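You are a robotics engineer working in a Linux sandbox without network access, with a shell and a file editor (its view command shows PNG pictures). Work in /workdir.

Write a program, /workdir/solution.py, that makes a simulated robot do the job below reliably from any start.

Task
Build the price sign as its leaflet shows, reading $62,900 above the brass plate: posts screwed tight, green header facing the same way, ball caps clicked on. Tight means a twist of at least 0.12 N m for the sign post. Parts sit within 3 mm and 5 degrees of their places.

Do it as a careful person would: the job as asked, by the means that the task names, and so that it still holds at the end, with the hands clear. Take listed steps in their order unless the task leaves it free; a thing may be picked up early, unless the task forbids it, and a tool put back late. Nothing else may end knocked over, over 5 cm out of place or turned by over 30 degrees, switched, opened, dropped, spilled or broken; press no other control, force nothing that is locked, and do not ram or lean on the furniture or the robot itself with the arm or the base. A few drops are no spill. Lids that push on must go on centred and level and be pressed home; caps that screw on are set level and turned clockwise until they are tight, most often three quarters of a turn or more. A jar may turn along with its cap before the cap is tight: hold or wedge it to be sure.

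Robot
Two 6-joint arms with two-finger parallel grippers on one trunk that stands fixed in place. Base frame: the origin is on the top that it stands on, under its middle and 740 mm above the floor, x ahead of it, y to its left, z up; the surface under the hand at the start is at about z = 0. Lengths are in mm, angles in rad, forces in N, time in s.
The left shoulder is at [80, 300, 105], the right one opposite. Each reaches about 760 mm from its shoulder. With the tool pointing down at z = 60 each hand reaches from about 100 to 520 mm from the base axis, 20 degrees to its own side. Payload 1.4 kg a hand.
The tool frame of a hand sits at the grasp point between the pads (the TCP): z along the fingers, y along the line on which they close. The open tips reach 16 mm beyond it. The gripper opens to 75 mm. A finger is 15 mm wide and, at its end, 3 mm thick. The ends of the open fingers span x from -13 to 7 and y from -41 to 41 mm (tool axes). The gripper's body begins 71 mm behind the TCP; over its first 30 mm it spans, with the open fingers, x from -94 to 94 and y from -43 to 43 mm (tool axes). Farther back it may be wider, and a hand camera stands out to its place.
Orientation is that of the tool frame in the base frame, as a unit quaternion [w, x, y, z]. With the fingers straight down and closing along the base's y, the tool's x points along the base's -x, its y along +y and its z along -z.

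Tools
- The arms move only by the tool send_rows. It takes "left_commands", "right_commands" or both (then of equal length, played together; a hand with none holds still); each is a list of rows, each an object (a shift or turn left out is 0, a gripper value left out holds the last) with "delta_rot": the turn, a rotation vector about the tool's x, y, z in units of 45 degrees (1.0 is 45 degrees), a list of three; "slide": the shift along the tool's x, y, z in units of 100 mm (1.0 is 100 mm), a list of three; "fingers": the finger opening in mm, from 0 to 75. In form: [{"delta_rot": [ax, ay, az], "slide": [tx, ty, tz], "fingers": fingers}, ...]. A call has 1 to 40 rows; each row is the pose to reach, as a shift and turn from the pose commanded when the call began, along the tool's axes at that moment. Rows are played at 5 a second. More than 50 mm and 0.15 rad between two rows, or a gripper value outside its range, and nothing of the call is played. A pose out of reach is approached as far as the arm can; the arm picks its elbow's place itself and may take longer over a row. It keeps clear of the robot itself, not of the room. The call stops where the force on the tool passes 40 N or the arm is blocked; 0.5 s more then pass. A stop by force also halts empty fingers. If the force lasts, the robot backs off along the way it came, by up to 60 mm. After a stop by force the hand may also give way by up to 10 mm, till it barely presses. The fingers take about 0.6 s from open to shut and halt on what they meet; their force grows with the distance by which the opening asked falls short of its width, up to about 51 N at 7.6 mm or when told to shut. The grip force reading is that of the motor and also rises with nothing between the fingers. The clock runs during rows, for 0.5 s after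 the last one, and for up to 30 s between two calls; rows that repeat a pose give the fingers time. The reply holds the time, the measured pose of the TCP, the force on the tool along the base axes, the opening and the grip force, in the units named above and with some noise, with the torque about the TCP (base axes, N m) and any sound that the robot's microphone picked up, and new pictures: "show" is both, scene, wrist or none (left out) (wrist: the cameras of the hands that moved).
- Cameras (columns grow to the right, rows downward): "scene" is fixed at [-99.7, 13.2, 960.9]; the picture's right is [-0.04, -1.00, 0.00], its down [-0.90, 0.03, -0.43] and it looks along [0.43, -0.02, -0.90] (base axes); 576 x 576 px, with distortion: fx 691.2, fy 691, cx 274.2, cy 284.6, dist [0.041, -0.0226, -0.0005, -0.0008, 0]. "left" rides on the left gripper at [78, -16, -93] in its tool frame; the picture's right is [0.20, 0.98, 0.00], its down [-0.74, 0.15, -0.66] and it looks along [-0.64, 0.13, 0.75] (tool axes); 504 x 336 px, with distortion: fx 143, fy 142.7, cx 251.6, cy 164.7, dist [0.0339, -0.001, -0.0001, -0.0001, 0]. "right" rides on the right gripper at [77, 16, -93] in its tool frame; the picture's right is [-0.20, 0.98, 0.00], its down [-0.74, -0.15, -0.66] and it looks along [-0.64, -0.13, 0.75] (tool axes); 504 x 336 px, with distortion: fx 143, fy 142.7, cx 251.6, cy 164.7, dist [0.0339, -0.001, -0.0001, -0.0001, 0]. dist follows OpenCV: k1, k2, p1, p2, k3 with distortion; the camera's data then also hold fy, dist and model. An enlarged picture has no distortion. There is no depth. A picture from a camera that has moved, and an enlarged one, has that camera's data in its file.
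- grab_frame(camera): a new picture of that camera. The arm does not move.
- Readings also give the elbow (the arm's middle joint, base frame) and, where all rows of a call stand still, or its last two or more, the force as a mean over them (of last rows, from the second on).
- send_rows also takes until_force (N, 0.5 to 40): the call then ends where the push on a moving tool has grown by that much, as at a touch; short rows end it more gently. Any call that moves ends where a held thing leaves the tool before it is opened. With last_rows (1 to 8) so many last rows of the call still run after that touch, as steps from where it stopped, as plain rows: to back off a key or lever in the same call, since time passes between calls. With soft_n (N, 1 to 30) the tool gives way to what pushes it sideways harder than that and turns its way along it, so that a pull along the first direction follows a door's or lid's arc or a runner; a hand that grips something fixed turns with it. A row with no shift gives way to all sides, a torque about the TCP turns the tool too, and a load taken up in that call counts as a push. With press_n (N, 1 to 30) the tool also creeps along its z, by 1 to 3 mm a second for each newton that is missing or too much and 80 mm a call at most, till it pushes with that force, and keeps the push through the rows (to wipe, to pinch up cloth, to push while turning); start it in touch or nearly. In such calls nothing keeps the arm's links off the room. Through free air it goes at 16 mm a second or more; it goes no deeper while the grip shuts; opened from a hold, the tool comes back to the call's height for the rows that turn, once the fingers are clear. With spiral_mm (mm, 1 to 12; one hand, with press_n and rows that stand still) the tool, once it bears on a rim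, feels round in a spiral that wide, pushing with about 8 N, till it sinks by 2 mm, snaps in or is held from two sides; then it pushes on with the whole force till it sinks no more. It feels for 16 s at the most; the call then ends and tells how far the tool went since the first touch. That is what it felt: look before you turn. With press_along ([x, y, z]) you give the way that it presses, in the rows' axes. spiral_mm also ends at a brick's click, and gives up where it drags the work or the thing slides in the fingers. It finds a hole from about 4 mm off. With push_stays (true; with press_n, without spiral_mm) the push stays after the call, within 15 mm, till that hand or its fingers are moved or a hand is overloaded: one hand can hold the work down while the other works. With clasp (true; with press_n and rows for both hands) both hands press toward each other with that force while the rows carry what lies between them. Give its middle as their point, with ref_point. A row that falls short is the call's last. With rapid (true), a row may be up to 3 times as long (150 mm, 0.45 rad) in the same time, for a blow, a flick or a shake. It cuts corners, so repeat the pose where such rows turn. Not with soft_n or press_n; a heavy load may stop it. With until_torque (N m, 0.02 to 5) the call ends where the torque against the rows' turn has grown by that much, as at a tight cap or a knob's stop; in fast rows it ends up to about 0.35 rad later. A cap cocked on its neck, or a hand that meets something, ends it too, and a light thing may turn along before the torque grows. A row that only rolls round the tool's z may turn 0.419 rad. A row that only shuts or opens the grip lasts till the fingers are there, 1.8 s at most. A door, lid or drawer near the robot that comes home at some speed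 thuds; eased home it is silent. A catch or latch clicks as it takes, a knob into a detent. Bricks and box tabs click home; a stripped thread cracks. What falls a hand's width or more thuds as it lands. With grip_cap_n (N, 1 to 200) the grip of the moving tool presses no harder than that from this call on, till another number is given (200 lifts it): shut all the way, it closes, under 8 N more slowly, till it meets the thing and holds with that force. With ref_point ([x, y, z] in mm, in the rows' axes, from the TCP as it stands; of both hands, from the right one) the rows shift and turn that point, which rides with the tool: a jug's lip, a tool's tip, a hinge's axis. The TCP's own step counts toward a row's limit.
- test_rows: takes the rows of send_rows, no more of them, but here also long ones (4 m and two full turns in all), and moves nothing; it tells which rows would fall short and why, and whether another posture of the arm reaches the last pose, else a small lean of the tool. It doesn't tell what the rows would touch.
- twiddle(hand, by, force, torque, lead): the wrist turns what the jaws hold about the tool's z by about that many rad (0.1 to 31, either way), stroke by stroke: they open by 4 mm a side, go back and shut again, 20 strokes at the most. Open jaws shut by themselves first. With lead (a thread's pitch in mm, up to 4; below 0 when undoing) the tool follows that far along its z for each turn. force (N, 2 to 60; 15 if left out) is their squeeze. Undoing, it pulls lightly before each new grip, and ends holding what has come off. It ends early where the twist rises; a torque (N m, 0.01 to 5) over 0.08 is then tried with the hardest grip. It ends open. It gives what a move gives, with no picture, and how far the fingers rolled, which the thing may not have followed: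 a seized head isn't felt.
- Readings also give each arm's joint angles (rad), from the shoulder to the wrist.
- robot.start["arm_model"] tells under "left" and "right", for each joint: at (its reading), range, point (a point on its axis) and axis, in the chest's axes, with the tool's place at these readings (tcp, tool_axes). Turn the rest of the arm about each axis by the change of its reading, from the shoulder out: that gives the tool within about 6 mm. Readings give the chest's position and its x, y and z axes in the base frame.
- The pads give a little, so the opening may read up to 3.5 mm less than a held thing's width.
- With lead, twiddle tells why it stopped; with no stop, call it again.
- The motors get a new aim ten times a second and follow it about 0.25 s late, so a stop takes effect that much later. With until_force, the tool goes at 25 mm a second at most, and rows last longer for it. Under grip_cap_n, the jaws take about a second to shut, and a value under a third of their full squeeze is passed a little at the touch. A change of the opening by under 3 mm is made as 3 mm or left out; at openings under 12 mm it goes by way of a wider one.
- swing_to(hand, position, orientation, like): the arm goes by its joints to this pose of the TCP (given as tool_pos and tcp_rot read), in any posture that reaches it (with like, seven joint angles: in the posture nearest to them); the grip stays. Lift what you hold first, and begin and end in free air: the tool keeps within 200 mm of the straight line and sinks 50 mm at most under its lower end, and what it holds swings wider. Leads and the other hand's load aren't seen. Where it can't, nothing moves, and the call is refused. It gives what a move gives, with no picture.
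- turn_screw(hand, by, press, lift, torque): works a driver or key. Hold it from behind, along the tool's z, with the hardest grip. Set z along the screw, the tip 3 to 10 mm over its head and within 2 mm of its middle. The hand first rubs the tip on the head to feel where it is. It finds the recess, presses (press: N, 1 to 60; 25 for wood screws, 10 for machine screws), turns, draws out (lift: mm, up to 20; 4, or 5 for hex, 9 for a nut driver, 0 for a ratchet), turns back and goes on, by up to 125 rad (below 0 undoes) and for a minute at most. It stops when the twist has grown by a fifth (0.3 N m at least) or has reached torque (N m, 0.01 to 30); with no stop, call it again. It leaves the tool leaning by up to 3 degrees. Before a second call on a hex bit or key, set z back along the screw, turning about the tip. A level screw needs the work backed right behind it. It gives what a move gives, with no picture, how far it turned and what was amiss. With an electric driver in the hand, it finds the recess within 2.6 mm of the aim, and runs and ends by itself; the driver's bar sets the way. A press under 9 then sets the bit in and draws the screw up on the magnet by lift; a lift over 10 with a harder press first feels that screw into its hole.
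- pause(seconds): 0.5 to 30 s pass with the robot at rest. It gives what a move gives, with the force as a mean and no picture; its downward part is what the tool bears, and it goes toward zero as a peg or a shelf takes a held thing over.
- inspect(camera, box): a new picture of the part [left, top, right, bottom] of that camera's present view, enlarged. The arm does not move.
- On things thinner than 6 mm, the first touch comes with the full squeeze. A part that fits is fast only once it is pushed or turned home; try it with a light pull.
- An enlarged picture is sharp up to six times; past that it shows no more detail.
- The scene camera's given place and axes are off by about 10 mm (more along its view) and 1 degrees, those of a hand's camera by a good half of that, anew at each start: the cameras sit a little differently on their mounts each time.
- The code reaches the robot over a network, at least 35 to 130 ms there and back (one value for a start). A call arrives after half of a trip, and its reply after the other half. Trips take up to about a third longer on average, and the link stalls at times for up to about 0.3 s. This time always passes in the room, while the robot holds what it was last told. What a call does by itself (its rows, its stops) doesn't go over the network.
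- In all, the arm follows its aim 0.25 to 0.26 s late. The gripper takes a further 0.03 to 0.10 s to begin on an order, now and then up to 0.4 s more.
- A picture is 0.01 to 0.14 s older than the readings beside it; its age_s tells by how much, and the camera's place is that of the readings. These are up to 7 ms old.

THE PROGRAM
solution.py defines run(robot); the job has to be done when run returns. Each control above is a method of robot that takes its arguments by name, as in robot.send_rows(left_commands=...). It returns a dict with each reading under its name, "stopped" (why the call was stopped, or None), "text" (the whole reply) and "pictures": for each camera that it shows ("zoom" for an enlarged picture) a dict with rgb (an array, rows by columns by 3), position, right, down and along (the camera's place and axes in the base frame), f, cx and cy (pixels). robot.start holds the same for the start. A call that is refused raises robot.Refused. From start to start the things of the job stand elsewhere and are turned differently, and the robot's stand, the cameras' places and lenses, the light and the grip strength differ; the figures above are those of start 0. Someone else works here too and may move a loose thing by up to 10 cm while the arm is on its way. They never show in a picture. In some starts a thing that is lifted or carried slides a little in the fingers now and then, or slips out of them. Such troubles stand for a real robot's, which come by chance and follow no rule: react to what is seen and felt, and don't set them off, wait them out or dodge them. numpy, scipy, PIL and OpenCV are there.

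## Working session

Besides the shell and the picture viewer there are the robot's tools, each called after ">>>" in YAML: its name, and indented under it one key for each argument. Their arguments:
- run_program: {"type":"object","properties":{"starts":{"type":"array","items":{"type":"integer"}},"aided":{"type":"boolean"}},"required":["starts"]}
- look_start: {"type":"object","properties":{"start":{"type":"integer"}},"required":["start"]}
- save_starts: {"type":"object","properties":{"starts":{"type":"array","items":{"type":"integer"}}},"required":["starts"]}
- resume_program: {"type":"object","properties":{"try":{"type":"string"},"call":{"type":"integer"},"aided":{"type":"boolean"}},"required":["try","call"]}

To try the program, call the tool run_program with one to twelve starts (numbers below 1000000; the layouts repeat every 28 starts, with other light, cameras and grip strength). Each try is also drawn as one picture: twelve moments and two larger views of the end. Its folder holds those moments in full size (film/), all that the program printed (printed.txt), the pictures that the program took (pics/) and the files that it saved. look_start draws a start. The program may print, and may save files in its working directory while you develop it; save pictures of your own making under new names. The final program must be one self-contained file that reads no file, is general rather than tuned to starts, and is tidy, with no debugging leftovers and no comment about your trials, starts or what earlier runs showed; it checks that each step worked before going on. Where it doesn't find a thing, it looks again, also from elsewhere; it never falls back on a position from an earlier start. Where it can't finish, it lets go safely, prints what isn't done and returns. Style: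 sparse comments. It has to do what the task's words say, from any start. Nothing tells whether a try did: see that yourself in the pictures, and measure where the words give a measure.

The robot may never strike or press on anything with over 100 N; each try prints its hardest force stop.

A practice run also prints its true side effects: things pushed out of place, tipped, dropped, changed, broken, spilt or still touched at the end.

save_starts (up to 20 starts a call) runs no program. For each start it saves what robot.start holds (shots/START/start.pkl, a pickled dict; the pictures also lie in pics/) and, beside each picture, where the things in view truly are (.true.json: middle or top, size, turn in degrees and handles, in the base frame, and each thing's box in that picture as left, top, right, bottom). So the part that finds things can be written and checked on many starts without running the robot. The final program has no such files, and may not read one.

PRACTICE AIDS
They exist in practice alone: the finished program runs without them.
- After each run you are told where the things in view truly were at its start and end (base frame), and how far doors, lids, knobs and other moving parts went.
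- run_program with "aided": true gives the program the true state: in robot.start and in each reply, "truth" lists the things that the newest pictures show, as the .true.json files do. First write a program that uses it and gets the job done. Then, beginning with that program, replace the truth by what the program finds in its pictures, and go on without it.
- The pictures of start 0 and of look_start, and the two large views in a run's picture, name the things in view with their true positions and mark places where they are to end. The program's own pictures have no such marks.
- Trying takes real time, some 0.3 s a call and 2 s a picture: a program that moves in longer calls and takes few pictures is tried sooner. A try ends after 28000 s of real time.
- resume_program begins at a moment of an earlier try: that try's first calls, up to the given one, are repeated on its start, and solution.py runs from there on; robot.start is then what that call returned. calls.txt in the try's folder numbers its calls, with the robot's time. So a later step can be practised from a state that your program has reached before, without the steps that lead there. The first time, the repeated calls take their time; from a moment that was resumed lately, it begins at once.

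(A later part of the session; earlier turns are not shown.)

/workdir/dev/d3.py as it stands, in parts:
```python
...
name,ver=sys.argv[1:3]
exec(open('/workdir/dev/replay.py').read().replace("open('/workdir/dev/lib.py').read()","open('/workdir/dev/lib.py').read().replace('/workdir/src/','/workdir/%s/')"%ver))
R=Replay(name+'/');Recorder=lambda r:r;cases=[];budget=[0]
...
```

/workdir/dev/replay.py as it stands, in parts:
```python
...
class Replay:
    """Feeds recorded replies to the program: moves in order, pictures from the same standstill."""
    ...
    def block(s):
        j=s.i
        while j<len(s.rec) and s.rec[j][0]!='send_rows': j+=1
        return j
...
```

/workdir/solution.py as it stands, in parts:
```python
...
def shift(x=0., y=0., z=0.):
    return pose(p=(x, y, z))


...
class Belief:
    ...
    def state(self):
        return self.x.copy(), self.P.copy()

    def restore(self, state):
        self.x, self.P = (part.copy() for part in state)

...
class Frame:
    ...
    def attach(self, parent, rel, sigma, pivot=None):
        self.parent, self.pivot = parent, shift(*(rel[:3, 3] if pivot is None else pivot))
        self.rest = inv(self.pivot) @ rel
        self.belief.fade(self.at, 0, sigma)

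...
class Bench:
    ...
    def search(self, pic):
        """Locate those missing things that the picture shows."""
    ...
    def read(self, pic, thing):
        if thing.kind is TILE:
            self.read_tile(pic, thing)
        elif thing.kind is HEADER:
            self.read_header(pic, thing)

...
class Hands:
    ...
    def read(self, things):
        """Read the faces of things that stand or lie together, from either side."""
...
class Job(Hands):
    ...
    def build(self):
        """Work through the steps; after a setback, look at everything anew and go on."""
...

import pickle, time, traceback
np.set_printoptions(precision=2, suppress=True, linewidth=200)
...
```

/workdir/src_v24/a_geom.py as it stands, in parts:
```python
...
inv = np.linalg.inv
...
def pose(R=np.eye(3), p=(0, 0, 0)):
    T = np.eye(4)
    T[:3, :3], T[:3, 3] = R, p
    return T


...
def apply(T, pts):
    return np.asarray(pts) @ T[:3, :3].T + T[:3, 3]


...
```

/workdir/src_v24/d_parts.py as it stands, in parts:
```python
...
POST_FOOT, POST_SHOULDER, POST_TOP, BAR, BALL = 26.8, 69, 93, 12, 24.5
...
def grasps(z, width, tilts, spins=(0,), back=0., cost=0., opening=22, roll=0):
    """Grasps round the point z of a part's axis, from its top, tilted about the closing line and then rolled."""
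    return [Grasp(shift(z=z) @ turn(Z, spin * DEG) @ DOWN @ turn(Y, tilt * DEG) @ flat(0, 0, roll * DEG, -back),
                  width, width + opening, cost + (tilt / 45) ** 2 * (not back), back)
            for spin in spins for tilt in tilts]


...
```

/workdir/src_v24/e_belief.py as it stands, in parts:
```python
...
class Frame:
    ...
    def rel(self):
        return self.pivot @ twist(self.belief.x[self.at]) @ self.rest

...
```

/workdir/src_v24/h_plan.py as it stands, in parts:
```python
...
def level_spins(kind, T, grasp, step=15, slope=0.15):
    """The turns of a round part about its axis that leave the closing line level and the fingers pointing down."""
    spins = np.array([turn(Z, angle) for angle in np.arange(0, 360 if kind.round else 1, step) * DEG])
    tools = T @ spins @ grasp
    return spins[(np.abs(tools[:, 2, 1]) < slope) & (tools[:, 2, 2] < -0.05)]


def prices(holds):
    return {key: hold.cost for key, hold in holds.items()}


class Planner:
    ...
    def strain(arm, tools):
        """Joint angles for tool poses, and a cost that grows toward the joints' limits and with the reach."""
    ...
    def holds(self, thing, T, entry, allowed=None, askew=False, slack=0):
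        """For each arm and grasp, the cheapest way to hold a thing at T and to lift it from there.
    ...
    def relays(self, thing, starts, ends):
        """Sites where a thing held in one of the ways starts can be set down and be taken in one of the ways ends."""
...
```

```bash
cd /workdir && cat dev/replay.py; cat dev/d1.py; cat dev/h5.py | head -30
```

```text
exec(open('/workdir/dev/lib.py').read())
class Replay:
    """Feeds recorded replies to the program: moves in order, pictures from the same standstill."""
    class Refused(Exception): pass
    def __init__(s,run):
        s.start,s.rec=records(run);s.i=0;s.used=set()
    def block(s):
        j=s.i
        while j<len(s.rec) and s.rec[j][0]!='send_rows': j+=1
        return j
    def send_rows(s,**kw):
        j=s.block();n,k,r=s.rec[j];s.i=j+1
        assert ('left_commands' in k)==('left_commands' in kw),(j,'side')
        return r
    def test_rows(s,**kw):
        for j in range(s.i,s.block()):
            if s.rec[j][0]=='test_rows' and j not in s.used: s.used.add(j);return s.rec[j][2]
        return {'text':'ok'}
    def grab_frame(s,camera):
        return next(r for n,k,r in s.rec[s.i:s.block()] if n=='grab_frame' and k['camera']==camera)
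    def inspect(s,camera,box):
        c=[(np.abs(np.subtract(k['box'],box)).sum(),j) for j,(n,k,r) in enumerate(s.rec) if s.i<=j<s.block() and n=='inspect' and k['camera']==camera]
        return s.rec[min(c)[1]][2]
DROPS = {"tile": 1., "post": 0., "cap": 0., "header": 0.}
LAST = 6


class Dropper:
    """Practice only: lets the held thing go in the middle of a carry."""
    def __init__(self, robot):
        self.robot, self.start, self.Refused, self.armed = robot, robot.start, robot.Refused, None

    def __getattr__(self, name):
        return getattr(self.robot, name)

    def send_rows(self, **kw):
        key = "left_commands" if "left_commands" in kw else "right_commands"
        if not self.armed:
            return self.robot.send_rows(**kw)
        n, width = self.armed
        rows = [dict(r) for r in kw[key]]
        n = min(n, len(rows) - 2)
        self.armed = None
        for r in rows[n:]:
            r["fingers"] = width + 14
        self.robot.send_rows(**{key: rows[:n + 3]})
        reply = dict(self.robot.send_rows(**{key: [{"fingers": 0}] * 3}))
        reply["stopped"] = "forced drop"
        return reply


def run(robot):
    robot = Dropper(Recorder(robot))
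    job = Job(robot)
    dice = np.random.default_rng(int(abs(robot.start["left_tool_pos"][2]) * 10))
    travel, dropped = job.travel, set()

    def travel2(arm, goal, *a, **k):
        t = arm.held
        if t and id(t) not in dropped:
            dropped.add(id(t))
            if dice.uniform() < DROPS[t.name]:
                robot.armed = int(dice.integers(1, 7)), arm.gap
        return travel(arm, goal, *a, **k)

    job.travel = travel2
    job.wake()
    job.prepare()
    calibrate = job.calibrate
    job.calibrate = lambda arm: None
    for step in job.steps[:LAST]:
        log("STEP", step.name)
        for attempt in range(6):
            try:
                if attempt:
                    job.back_off()
                    if attempt > 2:
                        job.empty_hands()
                    job.prepare()
                job.perform(step)
                print(step.name, "ok", attempt)
                break
            except (Trouble, robot.Refused) as trouble:
                log("TROUBLE", trouble)
                if "forced" not in str(trouble):
                    print(" ", str(trouble)[:70])
            except Exception:
                traceback.print_exc()
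                break
        else:
            print(step.name, "FAILED")
        job.back_off()
        job.empty_hands()
    job.finish()
exec(open('/workdir/dev/h2.py').read().split("if __name__")[0])
# for held things: base share, and the best restart (share, distance); then the same with a made-up slide
rng=np.random.default_rng(1)
for run in sys.argv[1:]:
    out=[];tot=0
    for J,c,pic,things,marks in cases('021_start'+run):
        b=J.bench;t=next(t for t in things if t.parent in b.arms);s0=b.belief.state();rel0=t.rel
        sh=b.observe([pic],[*things,*marks]).get(t,1);tot+=1
        if sh<.65:
            b.belief.restore(s0);b.observe([pic],[x for x in (*things,*marks) if x is not t]);s1=b.belief.state();res=[]
            for reach in (0.01,.7,.7,1,1,1.5):
                b.belief.restore(s1);t.loosen(b.freedom(t));b.belief.x[t.at]+=reach*b.freedom(t)*b.dice.normal(size=6)
                s=b.belief.observe([pic],[t],b.blockers()).get(t,0);res.append((round(s,2),round(norm(apply(t.rel,t.shape.pts)-apply(rel0,t.shape.pts),axis=1).max())))
            out.append('%d%s%s %.2f>%.2f/%d'%(c['call'],t.name[0],'w' if pic.f[0]<150 else 'z',sh,*max(res)))
    print(run,tot,' | '.join(out),flush=True)
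```

```bash
cd /workdir && cat > dev/stop.py <<'E'
# replays a run with its own solution.py till a log line matches, and pickles the job's state
import sys,re,pickle,glob,os
run,pat,occ=sys.argv[1],sys.argv[2],int(sys.argv[3])
exec(open('/workdir/dev/replay.py').read())
src=open(f'/workdir/runs/{run}/solution.py').read().split('import pickle, time, traceback')[0];exec(src)
class Stop(BaseException): pass
cnt=[0];hist=[]
def log(*a):
    s=' '.join(map(str,a))
    if re.search(pat,s):
        cnt[0]+=1
        if cnt[0]==occ: raise Stop
snap=lambda *a:None
R=Replay(run+'/');J=Job(R)
try: J.build()
except Stop: pass
b=J.bench;nm=lambda p:None if p is None else 'w' if p is b.belief else ('a',b.arms.index(p)) if p in b.arms else ('t',b.things.index(p))
tr=next((r['truth'] for n,k,r in R.rec[:R.block()][::-1] if isinstance(r,dict) and r.get('truth')),None)
S=dict(start=R.start,state=b.belief.state(),sides=b.sides,i=R.i,truth=tr,done={k:b.things.index(v) for k,v in J.done.items()},
  frames=[(nm(t.parent),t.pivot,t.rest,t.sign,t.former_sign,t.former_place,t.grasp) for t in b.things],
  arms=[(a.read,a.read_q,a.load,a.gap,a.angles,a.barred,a.held and b.things.index(a.held)) for a in b.arms])
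pickle.dump(S,open(f'/workdir/v/st_{sys.argv[4]}.pkl','wb'));print('saved',sys.argv[4],R.i)
E
cat > dev/st.py <<'E'
exec(open('/workdir/dev/lib.py').read())
class Stub:
    class Refused(Exception): pass
    def __init__(s,start): s.start=start
    def test_rows(s,**k): return {'text':'ok'}
def load(name):
    S=pickle.load(open(f'/workdir/v/st_{name}.pkl','rb'));J=Job(Stub(S['start']));b=J.bench;b.belief.restore(S['state']);b.sides=S['sides']
    for t,(p,t.pivot,t.rest,t.sign,t.former_sign,t.former_place,t.grasp) in zip(b.things,S['frames']):
        t.parent=None if p is None else b.belief if p=='w' else (b.arms if p[0]=='a' else b.things)[p[1]]
    for a,v in zip(b.arms,S['arms']):
        a.read,a.read_q,a.load,a.gap,a.angles,a.barred,h=v;a.cache=None;a.held=h and b.things[h];a.aim=a.read
        for s,f in a.fingers.items(): f.attach(a,shift(y=s*a.gap/2),0)
    J.done={k:b.things[v] for k,v in S['done'].items()}
    return J,b,J.planner,S
E
time ( (python3 dev/stop.py 024_start136 "TROUBLE no way" 1 c136; python3 dev/stop.py 024_start134 "TROUBLE no way" 1 c134) & python3 dev/stop.py 024_start121 "TROUBLE no way" 1 c121; wait) 2>&1 | tail
```

```text
Traceback (most recent call last):
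  File "/workdir/dev/stop.py", line 5, in <module>
    src=open(f'/workdir/runs/{run}/solution.py').read().split('import pickle, time, traceback')[0];exec(src)
        ~~~~^^^^^^^^^^^^^^^^^^^^^^^^^^^^^^^^^^^^
FileNotFoundError: [Errno 2] No such file or directory: '/workdir/runs/<function run at 0x7fbaf2738360>/solution.py'
Traceback (most recent call last):
  File "/workdir/dev/stop.py", line 5, in <module>
    src=open(f'/workdir/runs/{run}/solution.py').read().split('import pickle, time, traceback')[0];exec(src)
        ~~~~^^^^^^^^^^^^^^^^^^^^^^^^^^^^^^^^^^^^
FileNotFoundError: [Errno 2] No such file or directory: '/workdir/runs/<function run at 0x7f8e2e89c360>/solution.py'
real	0m1.088s
user	0m1.458s
sys	0m0.190s
```

```bash
cd /workdir && sed -i 's/^run,pat,occ=/RUN,pat,occ=/; s/runs\/{run}/runs\/{RUN}/; s/Replay(run+/Replay(RUN+/' dev/stop.py; time ( (python3 dev/stop.py 024_start136 "TROUBLE no way" 1 c136; python3 dev/stop.py 024_start134 "TROUBLE no way" 1 c134) & python3 dev/stop.py 024_start121 "TROUBLE no way" 1 c121; wait) 2>&1 | tail; cat > /tmp/t.py <<'E'
exec(open('/workdir/dev/st.py').read())
for n,si in (('c136',-1),('c134',-2),('c121',-1)):
    J,b,P,S=load(n);arm=next(a for a in b.arms if a.held);t=arm.held;g=t.kind.grasps[t.grasp]
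    print(n,arm.name,t.grasp,'axis in tool',t.rel[:3,2],'nominal',inv(g.pose)[:3,2],'ball',apply(t.rel,[0,0,BALL]),'tool z',arm.pose[:3,2],'y',arm.pose[:3,1])
    site=J.steps[si].site;ends=P.holds(t,site.anchor.pose@site.rel,site.entry);print(' ends',[(a.name,k) for a,k in ends])
    starts={(arm,t.grasp):0};rl=P.relays(t,starts,prices(ends));print(' relays',len(rl))
    for e,r in rl[:40:4]:
        T=r.rel;sp=level_spins(t.kind,T,inv(t.rel),slope=.6);tools=T@sp@inv(t.rel);there=P.holds(t,T,0)
        print('  ',T[:3,3].round(),T[:3,2].round(1),len(sp),tools[:,2,1].round(1),tools[:,2,2].round(1),np.isfinite(P.strain(arm,tools)[1]).sum(),(arm,t.grasp) in there)
E
python3 /tmp/t.py
```

```text
saved c136 60
saved c121 878
Setback with 9 steps done: the left arm was stopped: stopped in row 8 (left hand): the held thing left the tool; the commanded pose is now the measured one
saved c134 643
c136 left 14 axis in tool [-0.9   0.    0.43] nominal [-0.91  0.    0.42] ball [0.19 0.02 5.73] tool z [ 0.42 -0.27 -0.87] y [0.55 0.84 0.  ]
 ends [('left', 0), ('left', 1), ('left', 2), ('left', 3), ('left', 4), ('left', 5), ('left', 6), ('left', 7), ('left', 8), ('left', 9), ('left', 10), ('right', 0), ('right', 1), ('right', 2), ('right', 3), ('right', 4), ('right', 5), ('right', 6), ('right', 7), ('right', 8), ('right', 9), ('right', 10)]
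 relays 76
   [270. 210.  10.] [ 0.9 -0.5  0.1] 5 [-0.   0.2  0.5 -0.5 -0.3] [-0.9 -0.8 -0.8 -0.7 -0.8] 5 False
   [300. 240.  10.] [ 0.9 -0.5  0.1] 5 [-0.   0.2  0.5 -0.5 -0.3] [-0.9 -0.8 -0.8 -0.7 -0.8] 5 False
   [390. 240.  10.] [0.5 0.9 0.1] 5 [-0.   0.2  0.5 -0.5 -0.3] [-0.9 -0.8 -0.8 -0.7 -0.8] 5 False
   [240. 180.  10.] [ 0.5 -0.9  0.1] 5 [-0.   0.2  0.5 -0.5 -0.3] [-0.9 -0.8 -0.8 -0.7 -0.8] 5 False
   [420. 240.  10.] [0.  1.  0.1] 5 [-0.   0.2  0.5 -0.5 -0.3] [-0.9 -0.8 -0.8 -0.7 -0.8] 4 False
   [330. 210.  10.] [-0.  -1.   0.1] 5 [-0.   0.2  0.5 -0.5 -0.3] [-0.9 -0.8 -0.8 -0.7 -0.8] 5 False
   [390. 240.  10.] [0.  1.  0.1] 5 [-0.   0.2  0.5 -0.5 -0.3] [-0.9 -0.8 -0.8 -0.7 -0.8] 4 False
   [420. 240.  10.] [0.5 0.9 0.1] 5 [-0.   0.2  0.5 -0.5 -0.3] [-0.9 -0.8 -0.8 -0.7 -0.8] 5 False
   [450. 240.  10.] [0.  1.  0.1] 5 [-0.   0.2  0.5 -0.5 -0.3] [-0.9 -0.8 -0.8 -0.7 -0.8] 3 False
   [360. 210.  10.] [-0.  -1.   0.1] 5 [-0.   0.2  0.5 -0.5 -0.3] [-0.9 -0.8 -0.8 -0.7 -0.8] 5 False
c134 left 14 axis in tool [-0.91  0.    0.42] nominal [-0.91  0.    0.42] ball [ 0.64 -0.12  5.15] tool z [ 0.49  0.05 -0.87] y [-0.09  1.    0.  ]
 ends [('left', 0), ('left', 2), ('left', 4), ('right', 2), ('right', 4), ('right', 6)]
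 relays 74
   [210.   0.  10.] [ 0.9 -0.5  0.1] 5 [ 0.   0.3  0.5 -0.5 -0.2] [-0.9 -0.8 -0.7 -0.8 -0.8] 5 False
   [390. -60.  10.] [-0.  -1.   0.1] 5 [ 0.   0.3  0.5 -0.5 -0.2] [-0.9 -0.8 -0.7 -0.8 -0.8] 4 False
   [ 180. -150.   10.] [1.  0.  0.1] 5 [ 0.   0.3  0.5 -0.5 -0.2] [-0.9 -0.8 -0.7 -0.8 -0.8] 3 False
   [420. 150.  10.] [-0.5 -0.9  0.1] 5 [ 0.   0.3  0.5 -0.5 -0.2] [-0.9 -0.8 -0.7 -0.8 -0.8] 3 False
   [210. -30.  10.] [ 0.5 -0.9  0.1] 5 [ 0.   0.3  0.5 -0.5 -0.2] [-0.9 -0.8 -0.7 -0.8 -0.8] 5 False
   [420. -60.  10.] [-0.  -1.   0.1] 5 [ 0.   0.3  0.5 -0.5 -0.2] [-0.9 -0.8 -0.7 -0.8 -0.8] 3 False
   [390.  30.  10.] [0.5 0.9 0.1] 5 [ 0.   0.3  0.5 -0.5 -0.2] [-0.9 -0.8 -0.7 -0.8 -0.8] 3 False
   [ 180. -150.   10.] [ 0.9 -0.5  0.1] 5 [ 0.   0.3  0.5 -0.5 -0.2] [-0.9 -0.8 -0.7 -0.8 -0.8] 4 False
   [420. -30.  10.] [ 0.5 -0.9  0.1] 5 [ 0.   0.3  0.5 -0.5 -0.2] [-0.9 -0.8 -0.7 -0.8 -0.8] 5 False
   [240. 270.  10.] [0.5 0.9 0.1] 5 [ 0.   0.3  0.5 -0.5 -0.2] [-0.9 -0.8 -0.7 -0.8 -0.8] 5 False
c121 left 11 axis in tool [ 1.   -0.02 -0.04] nominal [ 1.    0.   -0.09] ball [0.12 0.03 4.11] tool z [-0. -0. -1.] y [ 0.96  0.29 -0.  ]
 ends [('left', 0), ('left', 1), ('left', 2), ('left', 3), ('left', 4), ('left', 5), ('left', 6), ('left', 7), ('left', 8), ('left', 9), ('left', 10), ('right', 2), ('right', 3), ('right', 4), ('right', 6), ('right', 8)]
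 relays 94
   [120. -60.  10.] [0.  1.  0.1] 5 [ 0.  -0.3 -0.5  0.5  0.3] [-1.  -1.  -0.9 -0.9 -1. ] 5 False
   [450. 270.  10.] [-0.9 -0.5  0.1] 5 [ 0.  -0.3 -0.5  0.5  0.3] [-1.  -1.  -0.9 -0.9 -1. ] 4 False
   [120.  60.  10.] [1.  0.  0.1] 5 [ 0.  -0.3 -0.5  0.5  0.3] [-1.  -1.  -0.9 -0.9 -1. ] 5 False
   [450. 270.  10.] [-0.5 -0.9  0.1] 5 [ 0.  -0.3 -0.5  0.5  0.3] [-1.  -1.  -0.9 -0.9 -1. ] 4 False
   [120. -30.  10.] [0.5 0.9 0.1] 5 [ 0.  -0.3 -0.5  0.5  0.3] [-1.  -1.  -0.9 -0.9 -1. ] 5 False
   [120.  60.   0.] [0. 0. 1.] 0 [] [] 0 False
   [120. -90.  10.] [0.5 0.9 0.1] 5 [ 0.  -0.3 -0.5  0.5  0.3] [-1.  -1.  -0.9 -0.9 -1. ] 4 False
   [ 120. -120.   10.] [0.  1.  0.1] 5 [ 0.  -0.3 -0.5  0.5  0.3] [-1.  -1.  -0.9 -0.9 -1. ] 5 False
   [120. -30.  10.] [-0.5  0.9  0.1] 5 [ 0.  -0.3 -0.5  0.5  0.3] [-1.  -1.  -0.9 -0.9 -1. ] 5 False
   [120. -30.  10.] [1.  0.  0.1] 5 [ 0.  -0.3 -0.5  0.5  0.3] [-1.  -1.  -0.9 -0.9 -1. ] 4 False
real	3m59.478s
user	7m20.260s
sys	0m1.068s
```

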